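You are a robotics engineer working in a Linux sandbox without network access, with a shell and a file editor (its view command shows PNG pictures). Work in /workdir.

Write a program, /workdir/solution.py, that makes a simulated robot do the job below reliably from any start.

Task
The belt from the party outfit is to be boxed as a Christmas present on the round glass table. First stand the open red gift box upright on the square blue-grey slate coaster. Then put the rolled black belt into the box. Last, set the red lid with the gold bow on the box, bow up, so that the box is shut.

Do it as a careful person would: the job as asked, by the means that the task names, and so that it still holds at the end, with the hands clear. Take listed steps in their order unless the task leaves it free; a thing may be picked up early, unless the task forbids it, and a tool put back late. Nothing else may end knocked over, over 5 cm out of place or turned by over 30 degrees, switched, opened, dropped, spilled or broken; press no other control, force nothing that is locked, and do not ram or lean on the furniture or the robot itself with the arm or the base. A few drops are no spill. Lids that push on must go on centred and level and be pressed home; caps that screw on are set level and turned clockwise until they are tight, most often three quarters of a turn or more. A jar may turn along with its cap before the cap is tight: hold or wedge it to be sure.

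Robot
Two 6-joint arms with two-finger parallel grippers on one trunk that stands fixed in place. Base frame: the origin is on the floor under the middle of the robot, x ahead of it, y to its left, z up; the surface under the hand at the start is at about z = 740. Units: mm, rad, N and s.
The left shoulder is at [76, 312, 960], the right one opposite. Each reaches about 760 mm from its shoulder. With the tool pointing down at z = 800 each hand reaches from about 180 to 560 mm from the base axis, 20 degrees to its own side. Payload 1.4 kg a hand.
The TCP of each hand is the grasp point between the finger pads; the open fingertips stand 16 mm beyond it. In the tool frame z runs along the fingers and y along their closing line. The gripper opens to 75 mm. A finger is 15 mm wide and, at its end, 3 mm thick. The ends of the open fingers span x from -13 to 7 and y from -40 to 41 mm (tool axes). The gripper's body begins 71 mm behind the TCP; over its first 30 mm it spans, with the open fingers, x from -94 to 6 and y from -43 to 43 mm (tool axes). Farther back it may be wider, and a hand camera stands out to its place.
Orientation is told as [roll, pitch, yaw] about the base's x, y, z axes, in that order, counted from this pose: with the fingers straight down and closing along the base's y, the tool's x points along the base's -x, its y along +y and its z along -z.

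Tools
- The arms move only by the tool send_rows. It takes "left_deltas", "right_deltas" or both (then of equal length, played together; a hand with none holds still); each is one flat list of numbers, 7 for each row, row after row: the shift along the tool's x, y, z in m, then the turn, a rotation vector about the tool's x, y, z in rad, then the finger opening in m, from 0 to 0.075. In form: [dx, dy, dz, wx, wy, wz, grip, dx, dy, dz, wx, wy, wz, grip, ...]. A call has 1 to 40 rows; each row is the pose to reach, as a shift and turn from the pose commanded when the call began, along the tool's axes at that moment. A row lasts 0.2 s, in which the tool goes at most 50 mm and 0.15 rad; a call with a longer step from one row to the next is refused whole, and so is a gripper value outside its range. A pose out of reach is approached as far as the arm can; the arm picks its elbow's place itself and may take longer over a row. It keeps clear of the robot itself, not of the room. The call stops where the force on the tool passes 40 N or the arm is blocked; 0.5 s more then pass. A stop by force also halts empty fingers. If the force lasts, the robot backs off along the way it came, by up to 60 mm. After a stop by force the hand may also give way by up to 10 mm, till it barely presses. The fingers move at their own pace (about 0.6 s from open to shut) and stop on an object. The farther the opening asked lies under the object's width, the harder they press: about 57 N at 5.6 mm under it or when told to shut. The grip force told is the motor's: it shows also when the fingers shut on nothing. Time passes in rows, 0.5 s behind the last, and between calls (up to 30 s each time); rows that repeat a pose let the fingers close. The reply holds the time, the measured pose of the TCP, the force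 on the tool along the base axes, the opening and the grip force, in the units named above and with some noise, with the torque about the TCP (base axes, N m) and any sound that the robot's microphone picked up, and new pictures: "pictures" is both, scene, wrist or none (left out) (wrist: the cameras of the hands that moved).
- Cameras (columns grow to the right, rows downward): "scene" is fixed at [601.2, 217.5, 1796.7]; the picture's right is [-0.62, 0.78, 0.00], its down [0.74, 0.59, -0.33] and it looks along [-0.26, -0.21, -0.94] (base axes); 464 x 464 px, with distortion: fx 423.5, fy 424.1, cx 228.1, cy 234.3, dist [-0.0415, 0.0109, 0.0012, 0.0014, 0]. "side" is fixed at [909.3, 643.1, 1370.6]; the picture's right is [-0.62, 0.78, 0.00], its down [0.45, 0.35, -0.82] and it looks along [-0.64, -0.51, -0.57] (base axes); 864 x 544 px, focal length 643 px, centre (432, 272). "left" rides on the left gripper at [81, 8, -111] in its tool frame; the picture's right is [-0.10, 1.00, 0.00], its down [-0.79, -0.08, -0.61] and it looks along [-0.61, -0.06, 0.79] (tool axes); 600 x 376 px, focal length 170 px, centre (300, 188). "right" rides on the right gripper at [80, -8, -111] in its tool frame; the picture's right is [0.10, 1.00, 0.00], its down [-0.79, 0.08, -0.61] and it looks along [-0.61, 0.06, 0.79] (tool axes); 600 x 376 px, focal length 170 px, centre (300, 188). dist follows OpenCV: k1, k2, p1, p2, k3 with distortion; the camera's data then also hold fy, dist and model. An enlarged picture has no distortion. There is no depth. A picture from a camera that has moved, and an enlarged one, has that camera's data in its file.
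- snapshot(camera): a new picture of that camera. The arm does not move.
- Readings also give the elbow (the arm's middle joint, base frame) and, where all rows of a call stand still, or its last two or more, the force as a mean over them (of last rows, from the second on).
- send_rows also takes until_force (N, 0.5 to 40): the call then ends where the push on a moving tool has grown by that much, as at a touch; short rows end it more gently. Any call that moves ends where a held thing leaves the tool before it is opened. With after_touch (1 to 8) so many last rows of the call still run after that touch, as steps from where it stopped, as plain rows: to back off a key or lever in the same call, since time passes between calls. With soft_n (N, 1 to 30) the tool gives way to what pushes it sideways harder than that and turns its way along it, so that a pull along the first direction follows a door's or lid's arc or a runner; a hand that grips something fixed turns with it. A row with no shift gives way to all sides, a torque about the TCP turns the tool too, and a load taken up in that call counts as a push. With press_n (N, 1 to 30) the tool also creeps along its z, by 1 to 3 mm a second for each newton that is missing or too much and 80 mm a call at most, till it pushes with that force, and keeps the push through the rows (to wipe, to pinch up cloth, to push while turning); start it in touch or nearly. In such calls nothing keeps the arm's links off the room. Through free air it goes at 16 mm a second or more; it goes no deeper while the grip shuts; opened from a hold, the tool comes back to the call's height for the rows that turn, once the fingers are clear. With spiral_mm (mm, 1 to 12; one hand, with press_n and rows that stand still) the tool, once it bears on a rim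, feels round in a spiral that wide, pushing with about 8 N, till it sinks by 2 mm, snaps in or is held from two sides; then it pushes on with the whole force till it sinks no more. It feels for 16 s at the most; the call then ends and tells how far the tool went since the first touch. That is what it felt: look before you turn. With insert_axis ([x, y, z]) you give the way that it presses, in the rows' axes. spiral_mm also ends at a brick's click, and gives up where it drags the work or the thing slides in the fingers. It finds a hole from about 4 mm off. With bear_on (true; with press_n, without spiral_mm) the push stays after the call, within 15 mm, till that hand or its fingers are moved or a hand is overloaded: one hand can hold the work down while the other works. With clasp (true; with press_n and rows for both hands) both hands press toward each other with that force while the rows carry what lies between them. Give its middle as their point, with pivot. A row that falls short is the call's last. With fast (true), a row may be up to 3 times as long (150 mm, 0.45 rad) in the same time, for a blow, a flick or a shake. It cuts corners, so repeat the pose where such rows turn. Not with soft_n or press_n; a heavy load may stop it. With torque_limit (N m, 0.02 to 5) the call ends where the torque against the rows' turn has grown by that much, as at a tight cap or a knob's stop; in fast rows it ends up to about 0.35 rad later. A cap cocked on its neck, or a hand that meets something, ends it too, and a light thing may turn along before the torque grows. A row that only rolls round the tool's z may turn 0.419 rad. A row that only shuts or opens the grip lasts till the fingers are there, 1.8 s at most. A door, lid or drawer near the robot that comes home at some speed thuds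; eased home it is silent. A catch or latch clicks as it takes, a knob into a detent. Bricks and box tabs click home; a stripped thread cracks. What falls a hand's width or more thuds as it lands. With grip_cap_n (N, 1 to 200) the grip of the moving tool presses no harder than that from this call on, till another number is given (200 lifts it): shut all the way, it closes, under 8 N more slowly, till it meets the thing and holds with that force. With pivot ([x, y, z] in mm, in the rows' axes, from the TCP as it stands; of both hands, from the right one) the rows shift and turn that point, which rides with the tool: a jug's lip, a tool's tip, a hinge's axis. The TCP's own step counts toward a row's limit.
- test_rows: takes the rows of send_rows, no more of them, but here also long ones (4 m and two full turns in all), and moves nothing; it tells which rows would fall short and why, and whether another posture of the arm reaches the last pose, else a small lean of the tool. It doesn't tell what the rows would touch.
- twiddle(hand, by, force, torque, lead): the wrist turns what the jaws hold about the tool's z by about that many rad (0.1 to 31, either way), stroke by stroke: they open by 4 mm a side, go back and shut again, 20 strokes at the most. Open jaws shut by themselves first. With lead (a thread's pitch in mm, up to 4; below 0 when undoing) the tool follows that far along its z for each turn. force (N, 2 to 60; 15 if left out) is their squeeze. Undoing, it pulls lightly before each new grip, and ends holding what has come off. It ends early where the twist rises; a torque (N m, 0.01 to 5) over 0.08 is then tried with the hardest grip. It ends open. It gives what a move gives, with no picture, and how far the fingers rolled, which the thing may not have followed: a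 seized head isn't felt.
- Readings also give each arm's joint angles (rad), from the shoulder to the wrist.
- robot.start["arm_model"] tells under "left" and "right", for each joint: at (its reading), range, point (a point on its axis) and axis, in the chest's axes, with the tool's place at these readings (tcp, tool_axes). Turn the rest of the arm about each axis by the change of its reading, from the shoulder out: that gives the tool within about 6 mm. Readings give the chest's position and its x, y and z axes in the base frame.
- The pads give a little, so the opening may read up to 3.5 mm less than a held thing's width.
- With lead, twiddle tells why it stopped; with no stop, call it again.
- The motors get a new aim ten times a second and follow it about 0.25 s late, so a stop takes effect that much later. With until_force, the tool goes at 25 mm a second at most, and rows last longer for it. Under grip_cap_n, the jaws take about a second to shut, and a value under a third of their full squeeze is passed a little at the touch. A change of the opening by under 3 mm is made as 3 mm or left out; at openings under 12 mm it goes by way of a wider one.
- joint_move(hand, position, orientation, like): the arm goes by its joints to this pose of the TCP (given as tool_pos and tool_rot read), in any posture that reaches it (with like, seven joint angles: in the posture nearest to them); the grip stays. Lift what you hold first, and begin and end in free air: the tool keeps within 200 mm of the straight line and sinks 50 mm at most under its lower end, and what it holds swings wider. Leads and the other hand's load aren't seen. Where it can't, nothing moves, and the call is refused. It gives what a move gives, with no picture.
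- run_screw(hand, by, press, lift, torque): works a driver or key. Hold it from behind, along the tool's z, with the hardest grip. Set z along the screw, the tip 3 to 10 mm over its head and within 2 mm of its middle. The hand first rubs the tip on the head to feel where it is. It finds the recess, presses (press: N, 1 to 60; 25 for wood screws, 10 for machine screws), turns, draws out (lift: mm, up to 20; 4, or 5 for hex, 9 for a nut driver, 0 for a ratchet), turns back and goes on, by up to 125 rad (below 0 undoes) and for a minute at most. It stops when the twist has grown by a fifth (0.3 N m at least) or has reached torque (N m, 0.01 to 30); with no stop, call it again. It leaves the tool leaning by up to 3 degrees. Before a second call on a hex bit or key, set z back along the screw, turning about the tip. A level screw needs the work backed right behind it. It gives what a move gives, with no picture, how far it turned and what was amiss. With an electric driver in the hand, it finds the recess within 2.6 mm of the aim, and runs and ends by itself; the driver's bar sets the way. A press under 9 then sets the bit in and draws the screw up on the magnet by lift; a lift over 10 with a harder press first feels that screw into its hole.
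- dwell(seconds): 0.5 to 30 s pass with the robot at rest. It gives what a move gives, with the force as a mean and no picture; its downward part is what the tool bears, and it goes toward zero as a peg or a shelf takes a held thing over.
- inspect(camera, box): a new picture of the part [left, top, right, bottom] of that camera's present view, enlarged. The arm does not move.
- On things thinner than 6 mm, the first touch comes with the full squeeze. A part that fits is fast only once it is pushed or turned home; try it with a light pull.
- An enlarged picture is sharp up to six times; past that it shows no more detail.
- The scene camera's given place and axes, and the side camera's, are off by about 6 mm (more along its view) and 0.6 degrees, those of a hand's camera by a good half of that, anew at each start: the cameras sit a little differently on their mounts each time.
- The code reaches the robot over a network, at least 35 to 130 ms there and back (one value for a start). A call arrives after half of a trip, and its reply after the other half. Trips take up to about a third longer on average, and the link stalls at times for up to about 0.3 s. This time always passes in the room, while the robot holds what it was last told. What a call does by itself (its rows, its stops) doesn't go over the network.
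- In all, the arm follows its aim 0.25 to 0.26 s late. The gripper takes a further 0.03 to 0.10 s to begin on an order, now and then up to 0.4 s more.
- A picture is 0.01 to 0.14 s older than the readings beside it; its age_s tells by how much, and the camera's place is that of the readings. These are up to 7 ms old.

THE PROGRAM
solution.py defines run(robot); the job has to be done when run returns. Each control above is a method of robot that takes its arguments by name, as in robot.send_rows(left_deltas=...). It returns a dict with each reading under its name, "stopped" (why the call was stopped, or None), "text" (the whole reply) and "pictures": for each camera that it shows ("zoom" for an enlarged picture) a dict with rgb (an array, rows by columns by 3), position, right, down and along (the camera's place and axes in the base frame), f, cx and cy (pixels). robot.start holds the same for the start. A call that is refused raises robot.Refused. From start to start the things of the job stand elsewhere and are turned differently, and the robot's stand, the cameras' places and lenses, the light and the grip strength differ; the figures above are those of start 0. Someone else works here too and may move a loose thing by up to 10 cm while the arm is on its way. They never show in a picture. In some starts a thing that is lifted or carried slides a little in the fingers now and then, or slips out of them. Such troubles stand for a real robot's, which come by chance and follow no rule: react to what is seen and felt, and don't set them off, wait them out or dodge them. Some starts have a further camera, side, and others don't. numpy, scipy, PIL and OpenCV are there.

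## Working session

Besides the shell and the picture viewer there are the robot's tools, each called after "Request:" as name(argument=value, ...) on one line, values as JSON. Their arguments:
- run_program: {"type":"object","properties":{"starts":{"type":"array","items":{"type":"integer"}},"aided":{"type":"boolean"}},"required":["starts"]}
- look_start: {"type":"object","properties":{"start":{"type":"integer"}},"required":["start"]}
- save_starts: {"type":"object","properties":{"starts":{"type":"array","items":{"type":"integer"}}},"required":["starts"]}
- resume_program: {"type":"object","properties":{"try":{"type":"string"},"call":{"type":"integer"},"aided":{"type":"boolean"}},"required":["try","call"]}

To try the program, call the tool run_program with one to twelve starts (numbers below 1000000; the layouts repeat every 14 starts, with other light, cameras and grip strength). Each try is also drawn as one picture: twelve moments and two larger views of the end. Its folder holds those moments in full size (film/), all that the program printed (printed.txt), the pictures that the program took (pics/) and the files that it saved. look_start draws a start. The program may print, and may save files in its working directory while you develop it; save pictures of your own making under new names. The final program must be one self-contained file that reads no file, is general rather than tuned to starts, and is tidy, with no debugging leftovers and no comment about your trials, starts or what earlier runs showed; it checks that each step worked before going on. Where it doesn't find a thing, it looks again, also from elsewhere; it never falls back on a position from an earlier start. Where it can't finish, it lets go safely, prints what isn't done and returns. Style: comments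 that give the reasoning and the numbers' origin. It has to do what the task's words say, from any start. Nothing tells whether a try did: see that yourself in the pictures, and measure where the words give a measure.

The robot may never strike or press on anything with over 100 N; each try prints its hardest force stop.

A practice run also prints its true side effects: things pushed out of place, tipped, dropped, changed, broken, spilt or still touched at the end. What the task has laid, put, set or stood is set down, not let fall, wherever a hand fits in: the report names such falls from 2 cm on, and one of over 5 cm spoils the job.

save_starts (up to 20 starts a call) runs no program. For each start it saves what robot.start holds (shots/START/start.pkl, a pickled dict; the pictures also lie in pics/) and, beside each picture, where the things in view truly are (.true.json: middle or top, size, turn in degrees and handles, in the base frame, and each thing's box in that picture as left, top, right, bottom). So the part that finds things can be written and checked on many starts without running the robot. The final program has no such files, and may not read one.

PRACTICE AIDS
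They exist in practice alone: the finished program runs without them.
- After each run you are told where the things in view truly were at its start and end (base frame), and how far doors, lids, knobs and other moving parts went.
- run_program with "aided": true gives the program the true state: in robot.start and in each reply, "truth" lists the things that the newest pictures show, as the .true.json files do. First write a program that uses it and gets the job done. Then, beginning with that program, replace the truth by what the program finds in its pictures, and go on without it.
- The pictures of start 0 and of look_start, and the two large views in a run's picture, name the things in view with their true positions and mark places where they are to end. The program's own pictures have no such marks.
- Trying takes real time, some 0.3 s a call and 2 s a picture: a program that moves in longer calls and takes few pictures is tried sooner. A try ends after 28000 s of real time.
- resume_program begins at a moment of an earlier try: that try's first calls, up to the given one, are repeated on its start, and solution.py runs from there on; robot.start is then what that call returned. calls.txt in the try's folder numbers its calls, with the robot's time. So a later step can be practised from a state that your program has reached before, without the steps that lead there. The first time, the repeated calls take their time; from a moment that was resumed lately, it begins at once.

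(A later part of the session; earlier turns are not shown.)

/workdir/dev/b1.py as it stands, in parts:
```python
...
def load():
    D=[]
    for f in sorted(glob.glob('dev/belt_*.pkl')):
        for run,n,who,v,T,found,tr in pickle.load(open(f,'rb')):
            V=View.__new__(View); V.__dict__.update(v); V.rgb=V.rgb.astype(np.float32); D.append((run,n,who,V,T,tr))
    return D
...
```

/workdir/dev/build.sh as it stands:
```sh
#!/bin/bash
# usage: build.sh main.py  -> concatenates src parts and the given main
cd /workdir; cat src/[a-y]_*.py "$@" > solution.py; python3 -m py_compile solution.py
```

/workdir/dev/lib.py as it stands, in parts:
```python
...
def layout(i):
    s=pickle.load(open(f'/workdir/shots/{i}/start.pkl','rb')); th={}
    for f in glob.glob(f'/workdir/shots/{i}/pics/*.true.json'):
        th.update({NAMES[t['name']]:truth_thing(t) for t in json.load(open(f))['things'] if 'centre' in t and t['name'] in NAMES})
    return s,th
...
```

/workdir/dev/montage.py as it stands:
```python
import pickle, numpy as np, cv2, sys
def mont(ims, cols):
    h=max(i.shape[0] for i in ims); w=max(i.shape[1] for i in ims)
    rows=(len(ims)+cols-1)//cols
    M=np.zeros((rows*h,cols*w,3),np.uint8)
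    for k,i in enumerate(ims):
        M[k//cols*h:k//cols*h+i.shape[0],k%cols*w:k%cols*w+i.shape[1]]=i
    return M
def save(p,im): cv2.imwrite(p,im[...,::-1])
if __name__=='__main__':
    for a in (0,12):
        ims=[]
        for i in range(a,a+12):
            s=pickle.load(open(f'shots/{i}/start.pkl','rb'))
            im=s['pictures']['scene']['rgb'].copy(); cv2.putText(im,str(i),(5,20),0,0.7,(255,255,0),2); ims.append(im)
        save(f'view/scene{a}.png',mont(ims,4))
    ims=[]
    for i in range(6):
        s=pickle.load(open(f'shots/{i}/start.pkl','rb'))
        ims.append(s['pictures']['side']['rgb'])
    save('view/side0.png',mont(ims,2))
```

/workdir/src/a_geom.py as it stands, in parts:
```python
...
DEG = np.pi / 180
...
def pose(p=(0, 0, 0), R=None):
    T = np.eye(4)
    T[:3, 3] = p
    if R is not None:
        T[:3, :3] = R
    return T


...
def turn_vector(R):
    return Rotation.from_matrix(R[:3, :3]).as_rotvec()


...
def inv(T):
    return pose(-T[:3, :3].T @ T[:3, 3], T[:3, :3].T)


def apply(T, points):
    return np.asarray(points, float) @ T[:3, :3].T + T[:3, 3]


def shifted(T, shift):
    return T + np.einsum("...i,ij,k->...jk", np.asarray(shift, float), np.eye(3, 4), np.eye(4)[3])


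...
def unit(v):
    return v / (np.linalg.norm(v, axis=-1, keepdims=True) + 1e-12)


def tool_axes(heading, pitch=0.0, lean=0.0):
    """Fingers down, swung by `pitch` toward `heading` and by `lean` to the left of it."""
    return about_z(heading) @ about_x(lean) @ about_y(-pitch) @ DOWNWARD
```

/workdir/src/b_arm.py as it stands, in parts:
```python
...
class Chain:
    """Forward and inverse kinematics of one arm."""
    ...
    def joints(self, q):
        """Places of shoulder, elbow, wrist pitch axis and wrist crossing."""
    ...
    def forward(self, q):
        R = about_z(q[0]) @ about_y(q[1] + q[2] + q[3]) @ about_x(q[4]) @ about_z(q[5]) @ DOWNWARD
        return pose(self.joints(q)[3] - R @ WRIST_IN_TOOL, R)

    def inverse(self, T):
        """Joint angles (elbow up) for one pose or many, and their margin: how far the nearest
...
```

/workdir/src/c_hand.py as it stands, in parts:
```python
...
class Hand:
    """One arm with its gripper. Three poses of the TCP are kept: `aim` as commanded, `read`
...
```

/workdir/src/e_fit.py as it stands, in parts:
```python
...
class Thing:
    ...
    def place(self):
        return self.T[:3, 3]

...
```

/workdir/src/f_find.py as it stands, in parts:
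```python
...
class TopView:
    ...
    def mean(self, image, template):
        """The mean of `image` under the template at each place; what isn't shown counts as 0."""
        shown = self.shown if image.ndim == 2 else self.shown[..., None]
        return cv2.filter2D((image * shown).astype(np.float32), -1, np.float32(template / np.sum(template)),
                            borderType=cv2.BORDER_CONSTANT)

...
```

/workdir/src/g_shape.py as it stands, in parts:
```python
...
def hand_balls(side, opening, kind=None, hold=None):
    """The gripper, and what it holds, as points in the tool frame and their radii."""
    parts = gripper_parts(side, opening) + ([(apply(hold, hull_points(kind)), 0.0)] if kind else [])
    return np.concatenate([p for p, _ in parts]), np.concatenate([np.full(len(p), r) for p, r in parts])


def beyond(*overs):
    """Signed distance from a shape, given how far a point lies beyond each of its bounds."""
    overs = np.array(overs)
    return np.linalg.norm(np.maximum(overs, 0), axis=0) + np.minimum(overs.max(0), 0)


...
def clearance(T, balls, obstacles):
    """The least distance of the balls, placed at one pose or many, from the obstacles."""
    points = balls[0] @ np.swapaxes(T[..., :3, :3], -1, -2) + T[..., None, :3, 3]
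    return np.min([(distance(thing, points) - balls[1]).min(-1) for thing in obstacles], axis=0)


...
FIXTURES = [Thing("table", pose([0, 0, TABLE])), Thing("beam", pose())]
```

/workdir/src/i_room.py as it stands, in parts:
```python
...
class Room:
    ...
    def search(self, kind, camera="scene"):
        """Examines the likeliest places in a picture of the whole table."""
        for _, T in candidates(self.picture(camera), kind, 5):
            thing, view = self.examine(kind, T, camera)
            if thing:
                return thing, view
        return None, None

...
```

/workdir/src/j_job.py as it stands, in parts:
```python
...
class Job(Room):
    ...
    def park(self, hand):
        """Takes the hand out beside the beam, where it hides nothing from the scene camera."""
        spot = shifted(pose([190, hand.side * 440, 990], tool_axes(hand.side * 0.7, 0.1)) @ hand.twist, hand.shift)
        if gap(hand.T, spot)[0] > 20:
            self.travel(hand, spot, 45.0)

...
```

View /workdir/view/z.png

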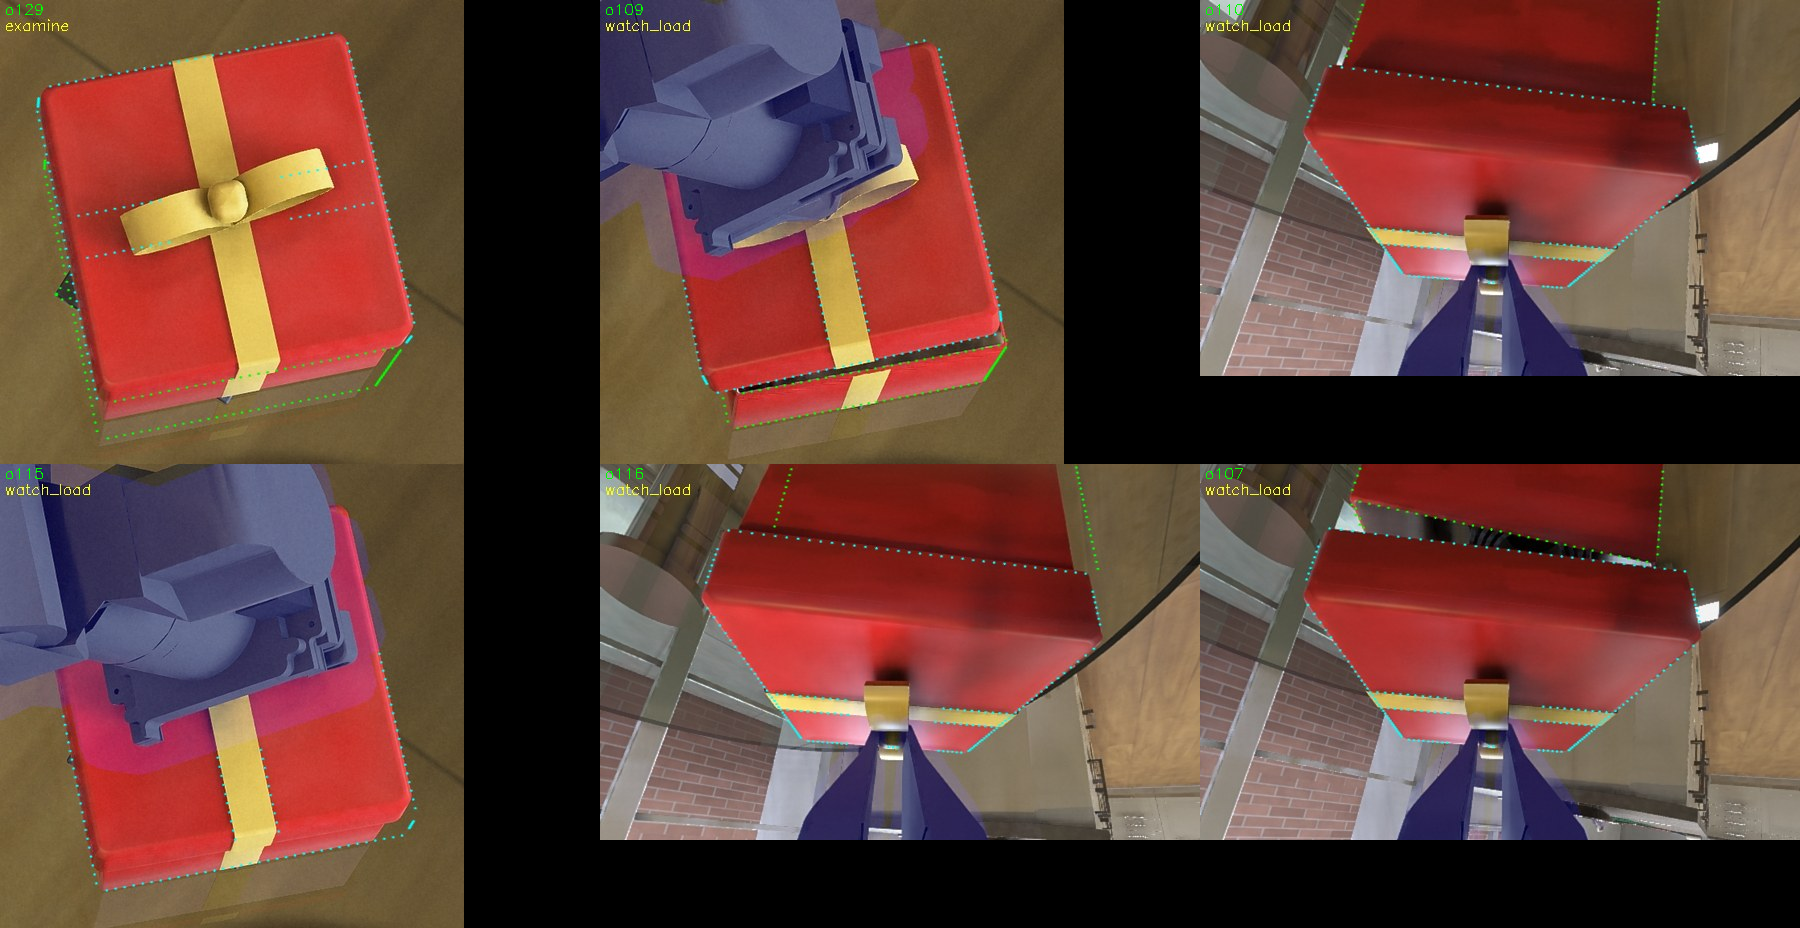

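```bash
cd /workdir && grep -l test_rows dev/*.py; grep -h -i -m3 -r "short" runs/00*/printed.txt | cut -c1-400 | head -20; cat dev/k1.py | head -50; python3 - <<'E'
import pickle
f=open('/workdir/runs/021_start3/replies.pkl','rb'); R=[]
try:
    while True: R.append(pickle.load(f))
except EOFError: pass
for i in (119,120,121): print(R[i][0],R[i][2]['text'][:900] if R[i][0]!='inspect' else '')
E
```

```text
right hand would fall short: row 1 (row 1: the arm is stretched; short by 64.0 mm and 0.0 rad; no clear posture reaches the last pose from here)
right hand out of reach, approached as far as the arm can: row 2 (row 2: joint 4 at its end (1 is at the shoulder); short by 27.0 mm and 0.0 rad)
exec(open('src/a_geom.py').read()); exec(open('src/b_arm.py').read())
import pickle
np.set_printoptions(precision=3,suppress=True,linewidth=160)
for i in (0,1,7):
  s=pickle.load(open(f'shots/{i}/start.pkl','rb'))
  for h in ('left','right'):
    c=Chain(h,s); q=c.from_reading(s[h+'_joint angles']); T=c.forward(q)
    print(h,q,T[:3,3],s[h+'_tool_pos'],Rotation.from_matrix(T[:3,:3]@DOWNWARD).as_euler('xyz'),s[h+'_tool_rot'],c.inverse(T))
c=Chain('right',s); print(c.low,c.high)
T=c.forward(c.from_reading([0.073, 0.34, 0.0, 2.475, 0.023, 1.593, 0.073])); print(T[:3,3],Rotation.from_matrix(T[:3,:3]@DOWNWARD).as_euler('xyz'))
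for z in (785,830,880,920):
  for hd in (0,45,90):
    out=[]
    for p in (0,10,20,30,40,50,60,70):
        r=[r for r in range(100,800,2) if c.margin(pose(c.base*[1,1,0]+[r,0,z],tool_axes(hd*DEG,p*DEG)))>0.03]
        out.append((p,r[0],r[-1]) if r else None)
    print(z,hd,out)
inspect 
send_rows time_s: 137.2
left_tool_pos: [293.7, -11.8, 889.6]
left_tool_rot: [-0.04, -1.04, -0.557]
left_ft_force: [0.7, 0.3, 1.4]
left_ft_torque: [-0.04, 0.07, -0.03]
left_grip_width: 16.6
left_finger_force: 52.8
left_joint angles: [1.065, 0.038, 0.0, 2.52, -0.407, 1.965, 0.271]
left_elbow: [75.0, 274.1, 1224.0]
left hand out of reach, approached as far as the arm can: row 19 (row 19: the arm would meet the robot's body; short by 4.0 mm and 0.035 rad)
right_tool_pos: [189.2, -440.5, 992.6]
right_tool_rot: [-0.008, -0.11, -0.7]
right_ft_force: [0.5, 0.3, -1.2]
right_ft_torque: [-0.02, -0.01, -0.01]
right_grip_width: 43.7
right_finger_force: 0.1
right_joint angles: [-0.806, -0.243, 0.0, 1.974, 1.3, 1.567, -0.106]
right_elbow: [30.1, -268.9, 1216.1]
left joints allow a turn about the tool's z of: [2.269, -1.745]
chest position: [0.2, -0.0, 960.0]
chest axes: [[1.0, 0.0, 0.0], [0.0, 1.0, 0.0], [0.0, 0
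joint_move time_s: 138.0
left_tool_pos: [294.3, -11.6, 889.6]
left_tool_rot: [-0.04, -1.039, -0.553]
left_ft_force: [0.8, -0.1, -1.4]
left_ft_torque: [-0.04, -0.03, 0.07]
left_grip_width: 16.6
left_finger_force: 53.2
left_joint angles: [1.063, 0.04, 0.0, 2.519, -0.407, 1.965, 0.271]
left_elbow: [74.9, 273.1, 1224.0]
right_tool_pos: [189.2, -440.5, 992.6]
right_tool_rot: [-0.008, -0.11, -0.7]
right_ft_force: [0.8, -0.8, -1.6]
right_ft_torque: [0.02, -0.01, -0.01]
right_grip_width: 43.7
right_finger_force: 0.0
right_joint angles: [-0.806, -0.243, 0.0, 1.974, 1.3, 1.567, -0.106]
right_elbow: [30.1, -268.9, 1216.1]
chest position: [0.2, -0.0, 960.0]
chest axes: [[1.0, 0.0, 0.0], [0.0, 1.0, 0.0], [0.0, 0.0, 1.0]]
```

```bash
cd /workdir && cat > dev/m6.py <<'E'
def run(robot):
    import pickle
    rng=np.random.default_rng(1); job=Job(robot); out=[]
    for h in job.hands.values(): job.park(h)
    for n in range(500):
        h=job.hands['left' if n%2 else 'right']
        while True:
            p=[rng.uniform(380,480),rng.uniform(-380,380),rng.uniform(770,980)]
            az=np.arctan2(p[1]-h.chain.base[1],p[0]-h.chain.base[0])
            T=pose(p,tool_axes(az+rng.uniform(-1.6,1.6),rng.uniform(10,65)*DEG))
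            q,m=h.chain.inverse(T)
            if m>0.1: break
        q0=h.chain.inverse(h.aim)[0]
        qm=q0.copy(); qm[0]=q[0]*0.5+q0[0]*0.5; qm[1]=0.2; qm[2]=0.2
        path=[h.chain.forward(qm+(q-qm)*s) for s in (0,.3,.6,.8,1)]
        d=unit(np.array([-1,rng.uniform(-.3,.3),rng.uniform(-.2,.1)]))
        path+=[shifted(T,d*7*k) for k in range(1,36)]
        back=inv(h.aim)
        rows=[[*(back @ T)[:3, 3] / 1000, *turn_vector(back @ T), 0.05] for T in path]
        try: r=robot.test_rows(**{h.name+'_deltas':np.ravel(rows).tolist()})
        except robot.Refused as e: print('refused',e); continue
        out.append((h.name,np.array(path),r['text']))
        if n<4: print({k:v for k,v in r.items() if k!='pictures'})
    pickle.dump(out,open('self.pkl','wb'))
E
dev/build.sh dev/m6.py
```

```text
(no output)
```

Request:
run_program(starts=[3], aided=true)

```text
start 3: the program ran to its end; ended at 27 s after 502 calls; force stops 0; side effects: none; picture: runs/022_start3/film.png
truly, at the start (base frame, mm): gift box middle [456.0, 216.0, 788.0], turned 112.0 degrees; slate coaster middle [301.0, -16.0, 742.0], turned 33.0 degrees; rolled belt middle [416.0, -244.0, 759.0], turned 72.0 degrees; gift box top [456.0, 216.0, 744.0], turned 112.0 degrees; gift box lid middle [641.0, -91.0, 766.0], turned 110.0 degrees
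truly, at the end (base frame, mm): gift box middle [456.0, 216.0, 788.0], turned 112.0 degrees; slate coaster middle [301.0, -16.0, 742.0], turned 33.0 degrees; rolled belt middle [416.0, -244.0, 759.0], turned 72.0 degrees; gift box top [456.0, 216.0, 744.0], turned 112.0 degrees; gift box lid middle [641.0, -91.0, 766.0], turned 110.0 degrees
ift box', 'top': [456.0, 216.0, 744.0], 'size': [124.0, 124.0], 'yaw': 112.0}, {'name': 'gift box lid', 'centre': [641.0, -91.0, 766.0], 'size': [139.0, 139.0, 52.0], 'yaw': 110.0, 'tilt': 0, 'foot_top_z': [740.0, 792.0]}]}
{'stopped': None, 'text': "right hand would fall short: row 39, 40 (row 39: the arm would meet the robot's body; short by 8.0 mm and 0.0 rad; no clear posture reaches the last pose from here; it does with the tool turned by [-0.105, 0.192, 0.14] rad about the base axes)", 'right hand would fall short': "row 39, 40 (row 39: the arm would meet the robot's body; short by 8.0 mm and 0.0 rad; no clear posture reaches the last pose from here; it does with the tool turned by [-0.105, 0.192, 0.14] rad about the base axes)", 'truth': [{'name': 'gift box', 'centre': [456.0, 216.0, 788.0], 'size': [131.0, 131.0, 97.0], 'yaw': 112.0, 'tilt': 0, 'foot_top_z': [740.0, 837.0]}, {'name': 'slate coaster', 'centre': [301.0, -16.0, 742.0], 'size': [95.0, 95.0, 4.0], 'yaw': 33.0, 'tilt': 0, 'foot_top_z': [740.0, 744.0]}, {'name': 'rolled belt', 'centre': [416.0, -244.0, 759.0], 'size': [124.0, 86.0, 38.0], 'yaw': 72.0, 'tilt': 1, 'foot_top_z': [739.0, 778.0]}, {'name': 'gift box', 'top': [456.0, 216.0, 744.0], 'size': [124.0, 124.0], 'yaw': 112.0}, {'name': 'gift box lid', 'centre': [641.0, -91.0, 766.0], 'size': [139.0, 139.0, 52.0], 'yaw': 110.0, 'tilt': 0, 'foot_top_z': [740.0, 792.0]}]}
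{'stopped': None, 'text': "left hand would fall short: row 32, 33, 34, 35, 36, 37, 38, 39, 40 (row 32: the arm would meet the robot's body; short by 9.0 mm and 0.0 rad; no clear posture reaches the last pose from here)", 'left hand would fall short': "row 32, 33, 34, 35, 36, 37, 38, 39, 40 (row 32: the arm would meet the robot's body; short by 9.0 mm and 0.0 rad; no clear posture reaches the last pose from here)", 'truth': [{'name': 'gift box', 'centre': [456.0, 216.0, 788.0], 'size': [131.0, 131.0, 97.0], 'yaw': 112.0, 'tilt': 0, 'foot_top_z': [740.0, 837.0]}, {'name': 'slate coaster', 'centre': [301.0, -16.0, 742.0], 'size': [95.0, 95.0, 4.0], 'yaw': 33.0, 'tilt': 0, 'foot_top_z': [740.0, 744.0]}, {'name': 'rolled belt', 'centre': [416.0, -244.0, 759.0], 'size': [124.0, 86.0, 38.0], 'yaw': 72.0, 'tilt': 1, 'foot_top_z': [739.0, 778.0]}, {'name': 'gift box', 'top': [456.0, 216.0, 744.0], 'size': [124.0, 124.0], 'yaw': 112.0}, {'name': 'gift box lid', 'centre': [641.0, -91.0, 766.0], 'size': [139.0, 139.0, 52.0], 'yaw': 110.0, 'tilt': 0, 'foot_top_z': [740.0, 792.0]}]}
```

```bash
cd /workdir && cat > dev/s1.py <<'E'
exec(open('/workdir/dev/lib.py').read())
import re,collections
s,_=layout(3); C={n:Chain(n,s) for n in ('left','right')}
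D=pickle.load(open('runs/022_start3/self.pkl','rb')); why=collections.Counter(); B=[]; F=[]
for n,path,t in D:
    m=re.search(r'\(row (\d+): ([^;]+);',t)
    k=int(m[1])-1 if m else 40; w=m[2] if m else 'free'; why[w[:40],k<5]+=1
    F+=[(n,T) for T in path[4:k]]
    if 'body' in w and k>=5: B.append((n,path[k]))
print(why)
def parts(n,T):
    q,m=C[n].inverse(T); J=C[n].joints(q); return q,m,J
rows=[]
for n,T in B:
    q,m,J=parts(n,T); sd=1 if n=='left' else -1
    rows.append([m,*(J[2]*[1,sd,1]),*(J[3]*[1,sd,1]),*(T[:3,3]*[1,sd,1]),clearance(T,hand_balls(sd,50),FIXTURES[1:]),*q[1:5]])
rows=np.array(rows); np.set_printoptions(precision=1)
rows=rows[np.argsort(rows[:,5])]; rows[:,0]*=100
print(len(rows),(rows[:,0]>0).sum())
print(rows[rows[:,0]>0][::2])
E
python3 dev/s1.py
```

```text
Counter({("the arm would meet the robot's body", False): 272, ('free', False): 187, ('joint 6 at its end (1 is at the shoulder', False): 25, ('the arm would meet the other arm', False): 5, ('joint 3 at its end (1 is at the shoulder', False): 4, ('joint 4 at its end (1 is at the shoulder', False): 3, ('joint 4, 6 at its end (1 is at the shoul', False): 3, ('joint 3, 4 at its end (1 is at the shoul', False): 1})
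272 217
[[  66.6  147.2 -168.5 ...   -0.4   -1.7    0.8]
 [  35.3  147.5 -186.7 ...   -0.7   -0.5    0.8]
 [  70.4  215.9 -135.3 ...   -0.3   -1.     0.7]
 ...
 [  10.5  173.3  354.8 ...    1.3   -1.5   -0.7]
 [  15.   187.3  369.7 ...    1.    -0.9   -0.1]
 [  11.6  171.4  433.5 ...    1.2   -1.1    0.8]]
```

```bash
cd /workdir && cat >> dev/s1.py <<'E'
np.set_printoptions(threshold=100000,precision=1)
print(rows[rows[:,0]>0][::3])
E
python3 dev/s1.py | tail -74
```

```text
 [  11.6  171.4  433.5 ...    1.2   -1.1    0.8]]
[[  66.6  147.2 -168.5  935.5  157.9 -226.3  890.6  270.6 -290.5  777.5  -11.6    1.2   -0.4   -1.7    0.8]
 [  87.7  180.6 -132.6  976.2  195.8 -187.3  928.7  277.1 -261.7  796.6   32.8    1.    -0.2   -1.7   -0.4]
 [  21.6  127.2 -167.5 1095.   125.9 -158.3 1021.5  176.6 -140.4  858.1  -34.1    0.9   -0.5   -0.3    0.6]
 [ 118.   162.7  -84.6 1009.3  179.2 -146.6  972.5  243.8 -253.   853.8   43.6    0.7    0.1   -1.9   -0.2]
 [  93.8  171.6 -105.  1048.2  177.  -124.6  977.   209.4 -136.3  808.5  -38.4    0.7   -0.    -1.    -0.4]
 [  48.6  161.2  -82.1  970.6  168.3 -109.1  902.1  295.5 -103.4  786.4   -3.7    0.8    0.2   -1.4    1. ]
 [ 121.5  158.8  -62.8 1070.8  168.5  -98.7 1006.8  202.8 -138.8  843.1   -9.     0.5    0.2   -1.3   -0.2]
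 [  59.1  129.4  -83.8 1071.7  130.2  -87.9  997.8  185.4  -82.7  835.   -58.7    0.6    0.1   -0.7   -0.6]
 [ 101.5  214.6  -64.4 1029.5  221.3  -80.2  957.6  221.3  -79.   785.5   59.     0.7    0.1   -1.    -0.1]
 [  95.   210.2  -32.3  986.1  226.8  -69.2  924.1  312.   -92.3  776.5   46.8    0.7    0.3   -1.6    0.6]
 [  96.5  158.8  -39.  1080.3  164.3  -57.8 1008.9  189.   -67.9  839.   -32.5    0.4    0.3   -1.     0.3]
 [  60.4  209.2  -42.9 1069.7  212.1  -49.6  996.1  313.8  -14.   861.9   45.5    0.5    0.2   -0.8    0.9]
 [  97.6  220.2  -28.7 1073.7  229.   -46.8 1002.5  207.6  -80.7  835.2   29.3    0.5    0.2   -1.    -0.4]
 [ 106.4  180.1  -15.2 1084.3  189.3  -39.3 1015.   203.1  -54.7  844.2   -3.1    0.4    0.4   -1.1   -0.1]
 [  96.9  249.5  -14.1 1020.1  255.1  -23.3  946.9  249.4  -32.1  775.2   62.     0.6    0.3   -1.1    0.3]
 [  60.3  103.4   16.  1071.9  108.1  -15.2 1004.9  223.2  -33.2  878.3  -47.2    0.2    0.6   -1.3   -0.9]
 [  88.   248.9   -1.  1027.7  252.1   -6.1  953.9  256.3   -0.3  782.    61.4    0.6    0.4   -1.     0.2]
 [  84.7  183.4   40.7 1062.9  204.9   -4.5 1008.5  202.1  -93.4  861.2   41.3    0.3    0.6   -1.6    0.3]
 [  81.7  215.9   46.7  995.3  237.    12.4  933.2  220.4  -64.   780.    58.5    0.5    0.7   -1.7    0.5]
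 [  59.4  159.1   74.8 1001.2  184.4   17.2  962.3  265.8  -72.4  840.1   38.3    0.3    0.9   -2.2   -0.3]
 [  51.5  181.2   49.   990.2  193.6   23.2  921.9  315.2   50.   803.2   22.9    0.5    0.8   -1.6    1. ]
 [  62.7  251.6   31.3 1016.6  254.8   26.8  942.8  301.    52.2  779.1   49.2    0.5    0.5   -1.1    0.6]
 [  90.   198.9   43.5 1104.5  206.6   29.3 1032.3  204.2   21.3  860.4   33.9    0.2    0.5   -0.9    0.2]
 [  72.8  199.1   69.1 1034.1  214.8   43.1  966.6  224.2   15.2  797.1   53.2    0.3    0.8   -1.5    0.1]
 [  64.9  178.6   88.8 1056.7  201.1   48.5  998.9  210.4  -26.2  844.2   42.5    0.1    0.8   -1.6    0.2]
 [  62.8  202.7   87.5  988.   227.5   50.5  928.9  290.    13.2  773.1   44.     0.4    0.9   -1.9    0.3]
 [  70.5  216.8   67.7 1052.9  225.8   54.3  980.7  314.6   91.6  838.1   49.4    0.3    0.7   -1.2   -0.8]
 [  74.3  240.9   82.3  977.5  260.    59.4  909.8  219.3  -23.2  764.5   58.7    0.5    0.7   -1.7    0.7]
 [  43.6  158.9  114.7  992.7  186.5   62.8  947.9  240.2  -28.3  812.1   36.3    0.3    1.    -2.2   -0. ]
 [  41.1  162.   121.6  981.8  192.2   68.6  940.   301.6   13.5  819.2   28.7    0.3    1.1   -2.4   -0.5]
 [  26.8  180.3   69.4 1095.3  177.4   74.8 1021.5  194.6   88.8  850.9  -17.3    0.1    0.7   -0.7   -0.4]
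 [  37.   161.2  133.   983.3  192.    82.2  939.1  308.2   42.8  818.6   27.     0.3    1.1   -2.3    0.6]
 [  21.3  147.3   85.  1083.   142.8   96.1 1010.   194.8  132.3  850.1  -50.1    0.     0.8   -0.7   -0.6]
 [  54.   208.2  125.9 1020.5  230.7   99.4  955.1  319.1  114.6  808.4   47.4    0.2    0.9   -1.6    0.7]
 [  28.3  157.4  155.5  981.6  192.2  103.8  941.8  239.7   -3.6  816.1   39.1    0.2    1.2   -2.4    0.1]
 [  58.8  236.5  127.9  990.7  252.5  112.2  920.2  227.3   47.   763.    61.6    0.4    0.9   -1.6   -0.6]
 [  54.   194.5  123.8 1115.4  200.2  116.3 1042.   201.6  119.9  870.    28.6   -0.1    0.8   -0.8   -0.2]
 [  59.2  236.5  139.6 1029.6  257.1  120.8  961.   306.8  126.5  796.4   43.3    0.2    0.9   -1.5   -0.4]
 [  47.8  193.   133.4 1102.7  198.4  126.7 1029.2  200.8  140.9  857.8   34.2   -0.1    0.8   -0.9   -0.1]
 [  20.9  154.1  173.9  954.7  187.7  128.8  906.7  256.6   58.4  765.6   24.1    0.4    1.3   -2.5   -0.1]
 [  13.7  152.5  185.5  931.9  194.   133.9  898.8  239.8   10.7  787.8   35.5    0.6    1.3   -3.    -0.3]
 [  20.7  163.8  183.8  976.6  200.   143.1  926.4  254.7   68.1  781.7   40.7    0.2    1.3   -2.3   -0.1]
 [  47.6  236.5  165.3  948.3  257.2  149.4  879.1  215.9   47.   747.2   61.1    0.5    1.    -1.9   -0.9]
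 [  52.6  248.7  166.7  996.5  267.5  153.4  926.1  276.4  148.4  754.4   47.7    0.3    1.    -1.6    0. ]
 [  23.9  165.   198.9 1032.   206.5  159.   985.5  318.5  139.5  856.4   48.5   -0.2    1.2   -2.     0.5]
 [  24.3  180.8  198.5 1007.7  220.9  164.7  955.4  303.7  129.4  808.8   45.6    0.     1.2   -2.1   -0.2]
 [  49.8  235.7  178.  1034.2  249.2  168.6  962.1  269.2  176.2  791.4   21.6    0.1    1.    -1.3   -0.3]
 [   8.7  153.4  202.3 1066.4  172.8  182.   997.9  206.4  174.8  829.4  -47.    -0.4    1.2   -1.2   -0.3]
 [  13.6  168.6  215.7  980.3  209.5  183.9  927.5  272.8  126.7  778.2   42.4    0.2    1.3   -2.3    0.1]
 [  31.5  209.   205.  1006.6  228.4  192.6  936.3  221.6  129.5  776.3   60.2    0.1    1.2   -1.6    0.6]
 [  14.5  179.8  208.4 1090.8  196.5  195.6 1019.8  200.7  177.3  848.9   32.8   -0.4    1.1   -1.    -0.2]
 [  38.3  233.6  206.   990.1  248.7  197.8  918.1  216.2   97.7  782.    59.8    0.2    1.1   -1.6   -0.9]
 [   7.1  160.4  232.4  979.7  202.4  204.1  925.8  237.3  114.6  783.1   46.5    0.1    1.4   -2.3    0.4]
 [  26.2  215.1  216.8 1078.3  226.9  210.4 1005.5  201.8  129.9  855.6   46.    -0.2    1.    -1.    -0.8]
 [  11.3  192.5  221.5  989.6  203.7  214.8  916.8  269.7  298.   781.4   41.2    0.1    1.3   -1.6    0.9]
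 [  13.7  194.3  240.6 1077.   216.1  230.9 1007.   227.5  227.   835.4  -11.9   -0.3    1.1   -1.1    0. ]
 [  11.3  185.5  251.3 1002.3  215.8  239.6  935.8  228.3  154.7  786.7   58.9   -0.     1.3   -1.8    0.7]
 [  31.5  232.   246.8 1033.9  248.6  241.7  962.   274.3  266.9  793.8   46.4   -0.     1.1   -1.3    0.4]
 [   9.9  212.7  255.6 1065.8  218.5  253.9  992.   218.3  245.6  820.2   56.6   -0.2    1.1   -1.    -0.3]
 [   1.8  178.9  278.7 1075.5  210.5  273.  1008.8  243.6  271.9  840.   -13.5   -0.5    1.2   -1.2   -0.1]
 [  16.6  214.1  278.7 1037.7  233.5  276.   966.3  257.2  304.2  798.3   37.3   -0.1    1.2   -1.3    0.4]
 [   5.3  214.7  279.2 1063.3  216.7  279.   989.3  219.2  290.4  817.7   52.1   -0.2    1.1   -0.9    0.3]
 [   0.2  186.4  288.5 1035.1  209.9  286.3  965.   226.9  272.2  794.4    7.1   -0.3    1.3   -1.4    0.2]
 [   0.9  212.2  300.5 1067.3  211.6  300.5  993.3  211.1  270.8  823.9   49.4   -0.3    1.1   -0.9   -0.4]
 [   5.1  211.1  314.8 1060.4  217.2  315.4  986.7  219.6  340.7  816.5   54.5   -0.3    1.2   -1.     0.4]
 [   1.3  205.7  320.5 1012.2  210.6  321.1  938.4  232.2  201.2  816.9   58.9   -0.     1.3   -1.3    1. ]
 [   8.3  172.7  319.1 1028.6  220.3  327.2  972.5  302.   286.   826.8   48.1   -0.3    1.4   -1.8   -0.4]
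 [   5.3  249.4  333.8 1022.7  229.7  330.3  951.4  217.7  258.9  795.4   55.7    0.1    1.1   -0.9    0.6]
 [   7.3  237.7  348.2  981.2  215.5  342.2  910.9  228.2  214.3  796.5   60.     0.3    1.2   -1.1    1.1]
 [  13.2  209.3  348.4 1032.4  221.7  352.5  959.6  218.   347.2  787.7   17.7   -0.1    1.2   -1.3   -0.1]
 [   9.6  157.5  343.3 1028.1  210.5  366.8  982.1  316.7  376.2  847.2   43.    -0.3    1.4   -1.9   -0.3]
 [   3.4  159.2  359.9  990.2  192.9  380.3  927.6  288.2  314.   800.7   27.5    0.     1.4   -2.    -0.9]
 [  11.6  171.4  433.5 1026.4  167.3  428.6  952.6  235.5  362.3  809.3   26.2   -0.     1.2   -1.1    0.8]]
```

```bash
cd /workdir && cat > dev/s2.py <<'E'
exec(open('/workdir/dev/s1.py').read().split('rows=[]')[0])
from scipy.optimize import differential_evolution
KEY=np.array([[0,0,10.],[-94,43,-60],[-94,-43,-60],[6,43,-60],[6,-43,-60],[84,0,-114]])
def feats(L):
    o=[]
    for n,T in L:
        q,m,J=parts(n,T)
        if m>0: o.append(np.r_[apply(T,KEY),J[3:],J[2:3]])
    return np.array(o)
b,f=feats(B),feats(F[::2]); f=f[f[:,:,0].min(1)<230]
def d(P,p):
    X,Y,Z,rc,r3,r2=p; r=np.array([0,0,0,0,0,rc,r3,r2])
    return (beyond(P[...,0]-X,np.abs(P[...,1])-Y,P[...,2]-Z)-r)
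def cost(p):
    db,df=d(b,p).min(1),d(f,p).min(1)
    return np.maximum(db,0).mean()*10+np.maximum(-df,0).mean()*3
r=differential_evolution(cost,[(120,220),(300,500),(880,1100),(0,60),(0,80),(0,80)],seed=1,maxiter=60,tol=1e-4)
print(r.x,r.fun); db=d(b,r.x); df=d(f,r.x).min(1)
print(np.percentile(db.min(1),[0,5,25,50,75,95,100]),np.bincount(db.argmin(1)),np.percentile(df,[0,1,5,25]))
k=np.argsort(-db.min(1))[:8]; print(np.c_[db.min(1)[k],db.argmin(1)[k],b[k,0],b[k,6],b[k,7]])
for sd,n in ((1,'left'),):
    T=pose([190, sd * 440, 990], tool_axes(sd * 0.7, 0.1)); print(d(feats([(n,T)]),r.x), feats([(n,T)]))
for n in ('left','right'):
    h=Hand(type('R',(),{'start':s}),n); print(d(feats([(n,h.T)]),r.x))
E
python3 dev/s2.py
```

```text
Counter({("the arm would meet the robot's body", False): 272, ('free', False): 187, ('joint 6 at its end (1 is at the shoulder', False): 25, ('the arm would meet the other arm', False): 5, ('joint 3 at its end (1 is at the shoulder', False): 4, ('joint 4 at its end (1 is at the shoulder', False): 3, ('joint 4, 6 at its end (1 is at the shoul', False): 3, ('joint 3, 4 at its end (1 is at the shoul', False): 1})
[210.08 399.51 883.     0.     0.52  14.18] 16.91697878732624
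[-62.71 -41.48 -33.76 -25.29 -13.75   0.    62.95] [ 46   3   2  30  26 110] [-55.84 -28.   -16.21   4.16]
[[  62.95    0.    269.66 -263.79  903.35  226.75 -271.78 1079.74  192.6  -277.57 1145.13]
 [  26.82    0.    233.44  277.02  896.17  233.82  276.97 1077.88  216.21  279.3  1149.71]
 [  26.69    0.    236.78  343.83  875.85  206.32  344.76 1054.98  179.2   336.46 1123.33]
 [  25.66    4.    262.93  255.44  849.58  212.28  259.63 1024.04  176.67  269.08 1088.21]
 [  21.29    0.    231.37 -178.13  873.72  206.3  -195.99 1052.8   182.01 -213.29 1120.52]
 [  20.95    0.    230.86 -401.58  884.68  211.47 -382.88 1064.38  187.35 -369.67 1133.07]
 [  20.89    4.    245.02 -289.01  842.19  215.82 -280.14 1021.32  188.55 -283.62 1090.02]
 [   8.35    3.    247.98 -271.79  831.    210.47 -273.   1008.79  178.89 -278.67 1075.48]]
[[105.41 219.58 201.65 178.62 166.11 212.05 282.35 340.26]] [[[ 190.76  440.64  980.05]
  [ 229.25  529.28 1059.08]
  [ 284.66  463.51 1059.08]
  [ 153.15  465.18 1049.1 ]
  [ 208.55  399.41 1049.1 ]
  [ 117.37  378.82 1095.04]
  [ 210.79  457.51 1159.86]
  [ 205.71  452.2  1233.5 ]]]
[[159.21 269.6  241.99 239.45 207.87 269.25 328.   384.72]]
[[142.61 248.   248.15 208.91 208.96 258.98 323.54 381.57]]
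```

```bash
cd /workdir && cat > dev/s3.py <<'E'
exec(open('/workdir/dev/s1.py').read().split('rows=[]')[0])
def P(L):
    o=[]
    for n,T in L:
        q,m,J=parts(n,T); b=hand_balls(1 if n=='left' else -1,50)
        if m>0.12: o.append(np.c_[apply(T,b[0]),b[1]][::2])
    return o
b,f=np.array(P(B)),np.array(P(F[::3]))
for X,Z in ((170,925),(170,975),(170,1000),(175,975),(165,990),(178,1000)):
    d=lambda p:(beyond(p[...,0]-X,np.abs(p[...,1])-410,p[...,2]-Z)-p[...,3]).min(1)
    print(X,Z,np.percentile(d(b),[5,25,50,75,90,95,100]),(d(f)<4).mean())
for i in range(14):
    s,th=layout(i); print(i,{k:t.place[:2].round().tolist() for k,t in th.items()})
E
python3 dev/s3.py
```

```text
Counter({("the arm would meet the robot's body", False): 272, ('free', False): 187, ('joint 6 at its end (1 is at the shoulder', False): 25, ('the arm would meet the other arm', False): 5, ('joint 3 at its end (1 is at the shoulder', False): 4, ('joint 4 at its end (1 is at the shoulder', False): 3, ('joint 4, 6 at its end (1 is at the shoul', False): 3, ('joint 3, 4 at its end (1 is at the shoul', False): 1})
170 925 [-60.17 -23.96 -11.3   -7.25   2.83   5.78  42.1 ] 0.12151394422310757
170 975 [-91.35 -33.66 -16.53  -8.65  -0.33   4.43   7.96] 0.1768481629039398
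170 1000 [-96.57 -35.91 -18.68  -9.44  -2.29   4.19   7.96] 0.19499778663125278
175 975 [-95.57 -38.04 -20.99 -13.65  -5.33  -0.44   4.37] 0.20119521912350596
165 990 [-91.57 -30.8  -12.28  -4.44   2.71   9.19  12.96] 0.17065073041168657
178 1000 [-103.2   -43.55  -25.54  -17.44  -10.29   -3.81   -0.04] 0.23638778220451528
0 {'box': [577.0, 167.0], 'coaster': [418.0, 142.0], 'belt': [329.0, -223.0], 'lid': [517.0, -132.0]}
1 {'box': [549.0, 232.0], 'coaster': [361.0, 90.0], 'belt': [435.0, -134.0], 'lid': [631.0, -112.0]}
2 {'box': [580.0, 236.0], 'coaster': [463.0, 52.0], 'belt': [474.0, -219.0], 'lid': [701.0, -30.0]}
3 {'box': [456.0, 216.0], 'coaster': [301.0, -16.0], 'belt': [411.0, -260.0], 'lid': [641.0, -91.0]}
4 {'box': [500.0, 133.0], 'coaster': [339.0, 179.0], 'belt': [322.0, -232.0], 'lid': [554.0, -98.0]}
5 {'box': [560.0, 175.0], 'coaster': [419.0, 77.0], 'belt': [435.0, -243.0], 'lid': [574.0, -32.0]}
6 {'box': [479.0, 196.0], 'coaster': [354.0, -11.0], 'belt': [277.0, -218.0], 'lid': [567.0, -147.0]}
7 {'box': [531.0, 282.0], 'coaster': [354.0, 168.0], 'belt': [438.0, -208.0], 'lid': [624.0, 31.0]}
8 {'box': [682.0, 201.0], 'coaster': [383.0, 243.0], 'belt': [437.0, -108.0], 'lid': [654.0, -1.0]}
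9 {'box': [533.0, 193.0], 'coaster': [325.0, 185.0], 'belt': [345.0, -208.0], 'lid': [578.0, -28.0]}
10 {'box': [612.0, 170.0], 'coaster': [416.0, 126.0], 'belt': [366.0, -194.0], 'lid': [727.0, -45.0]}
11 {'box': [548.0, 157.0], 'coaster': [359.0, 209.0], 'belt': [394.0, -102.0], 'lid': [564.0, -37.0]}
12 {'box': [695.0, 159.0], 'coaster': [386.0, 128.0], 'belt': [321.0, -237.0], 'lid': [525.0, -152.0]}
13 {'box': [675.0, 183.0], 'coaster': [461.0, 133.0], 'belt': [416.0, -242.0], 'lid': [576.0, -214.0]}
```

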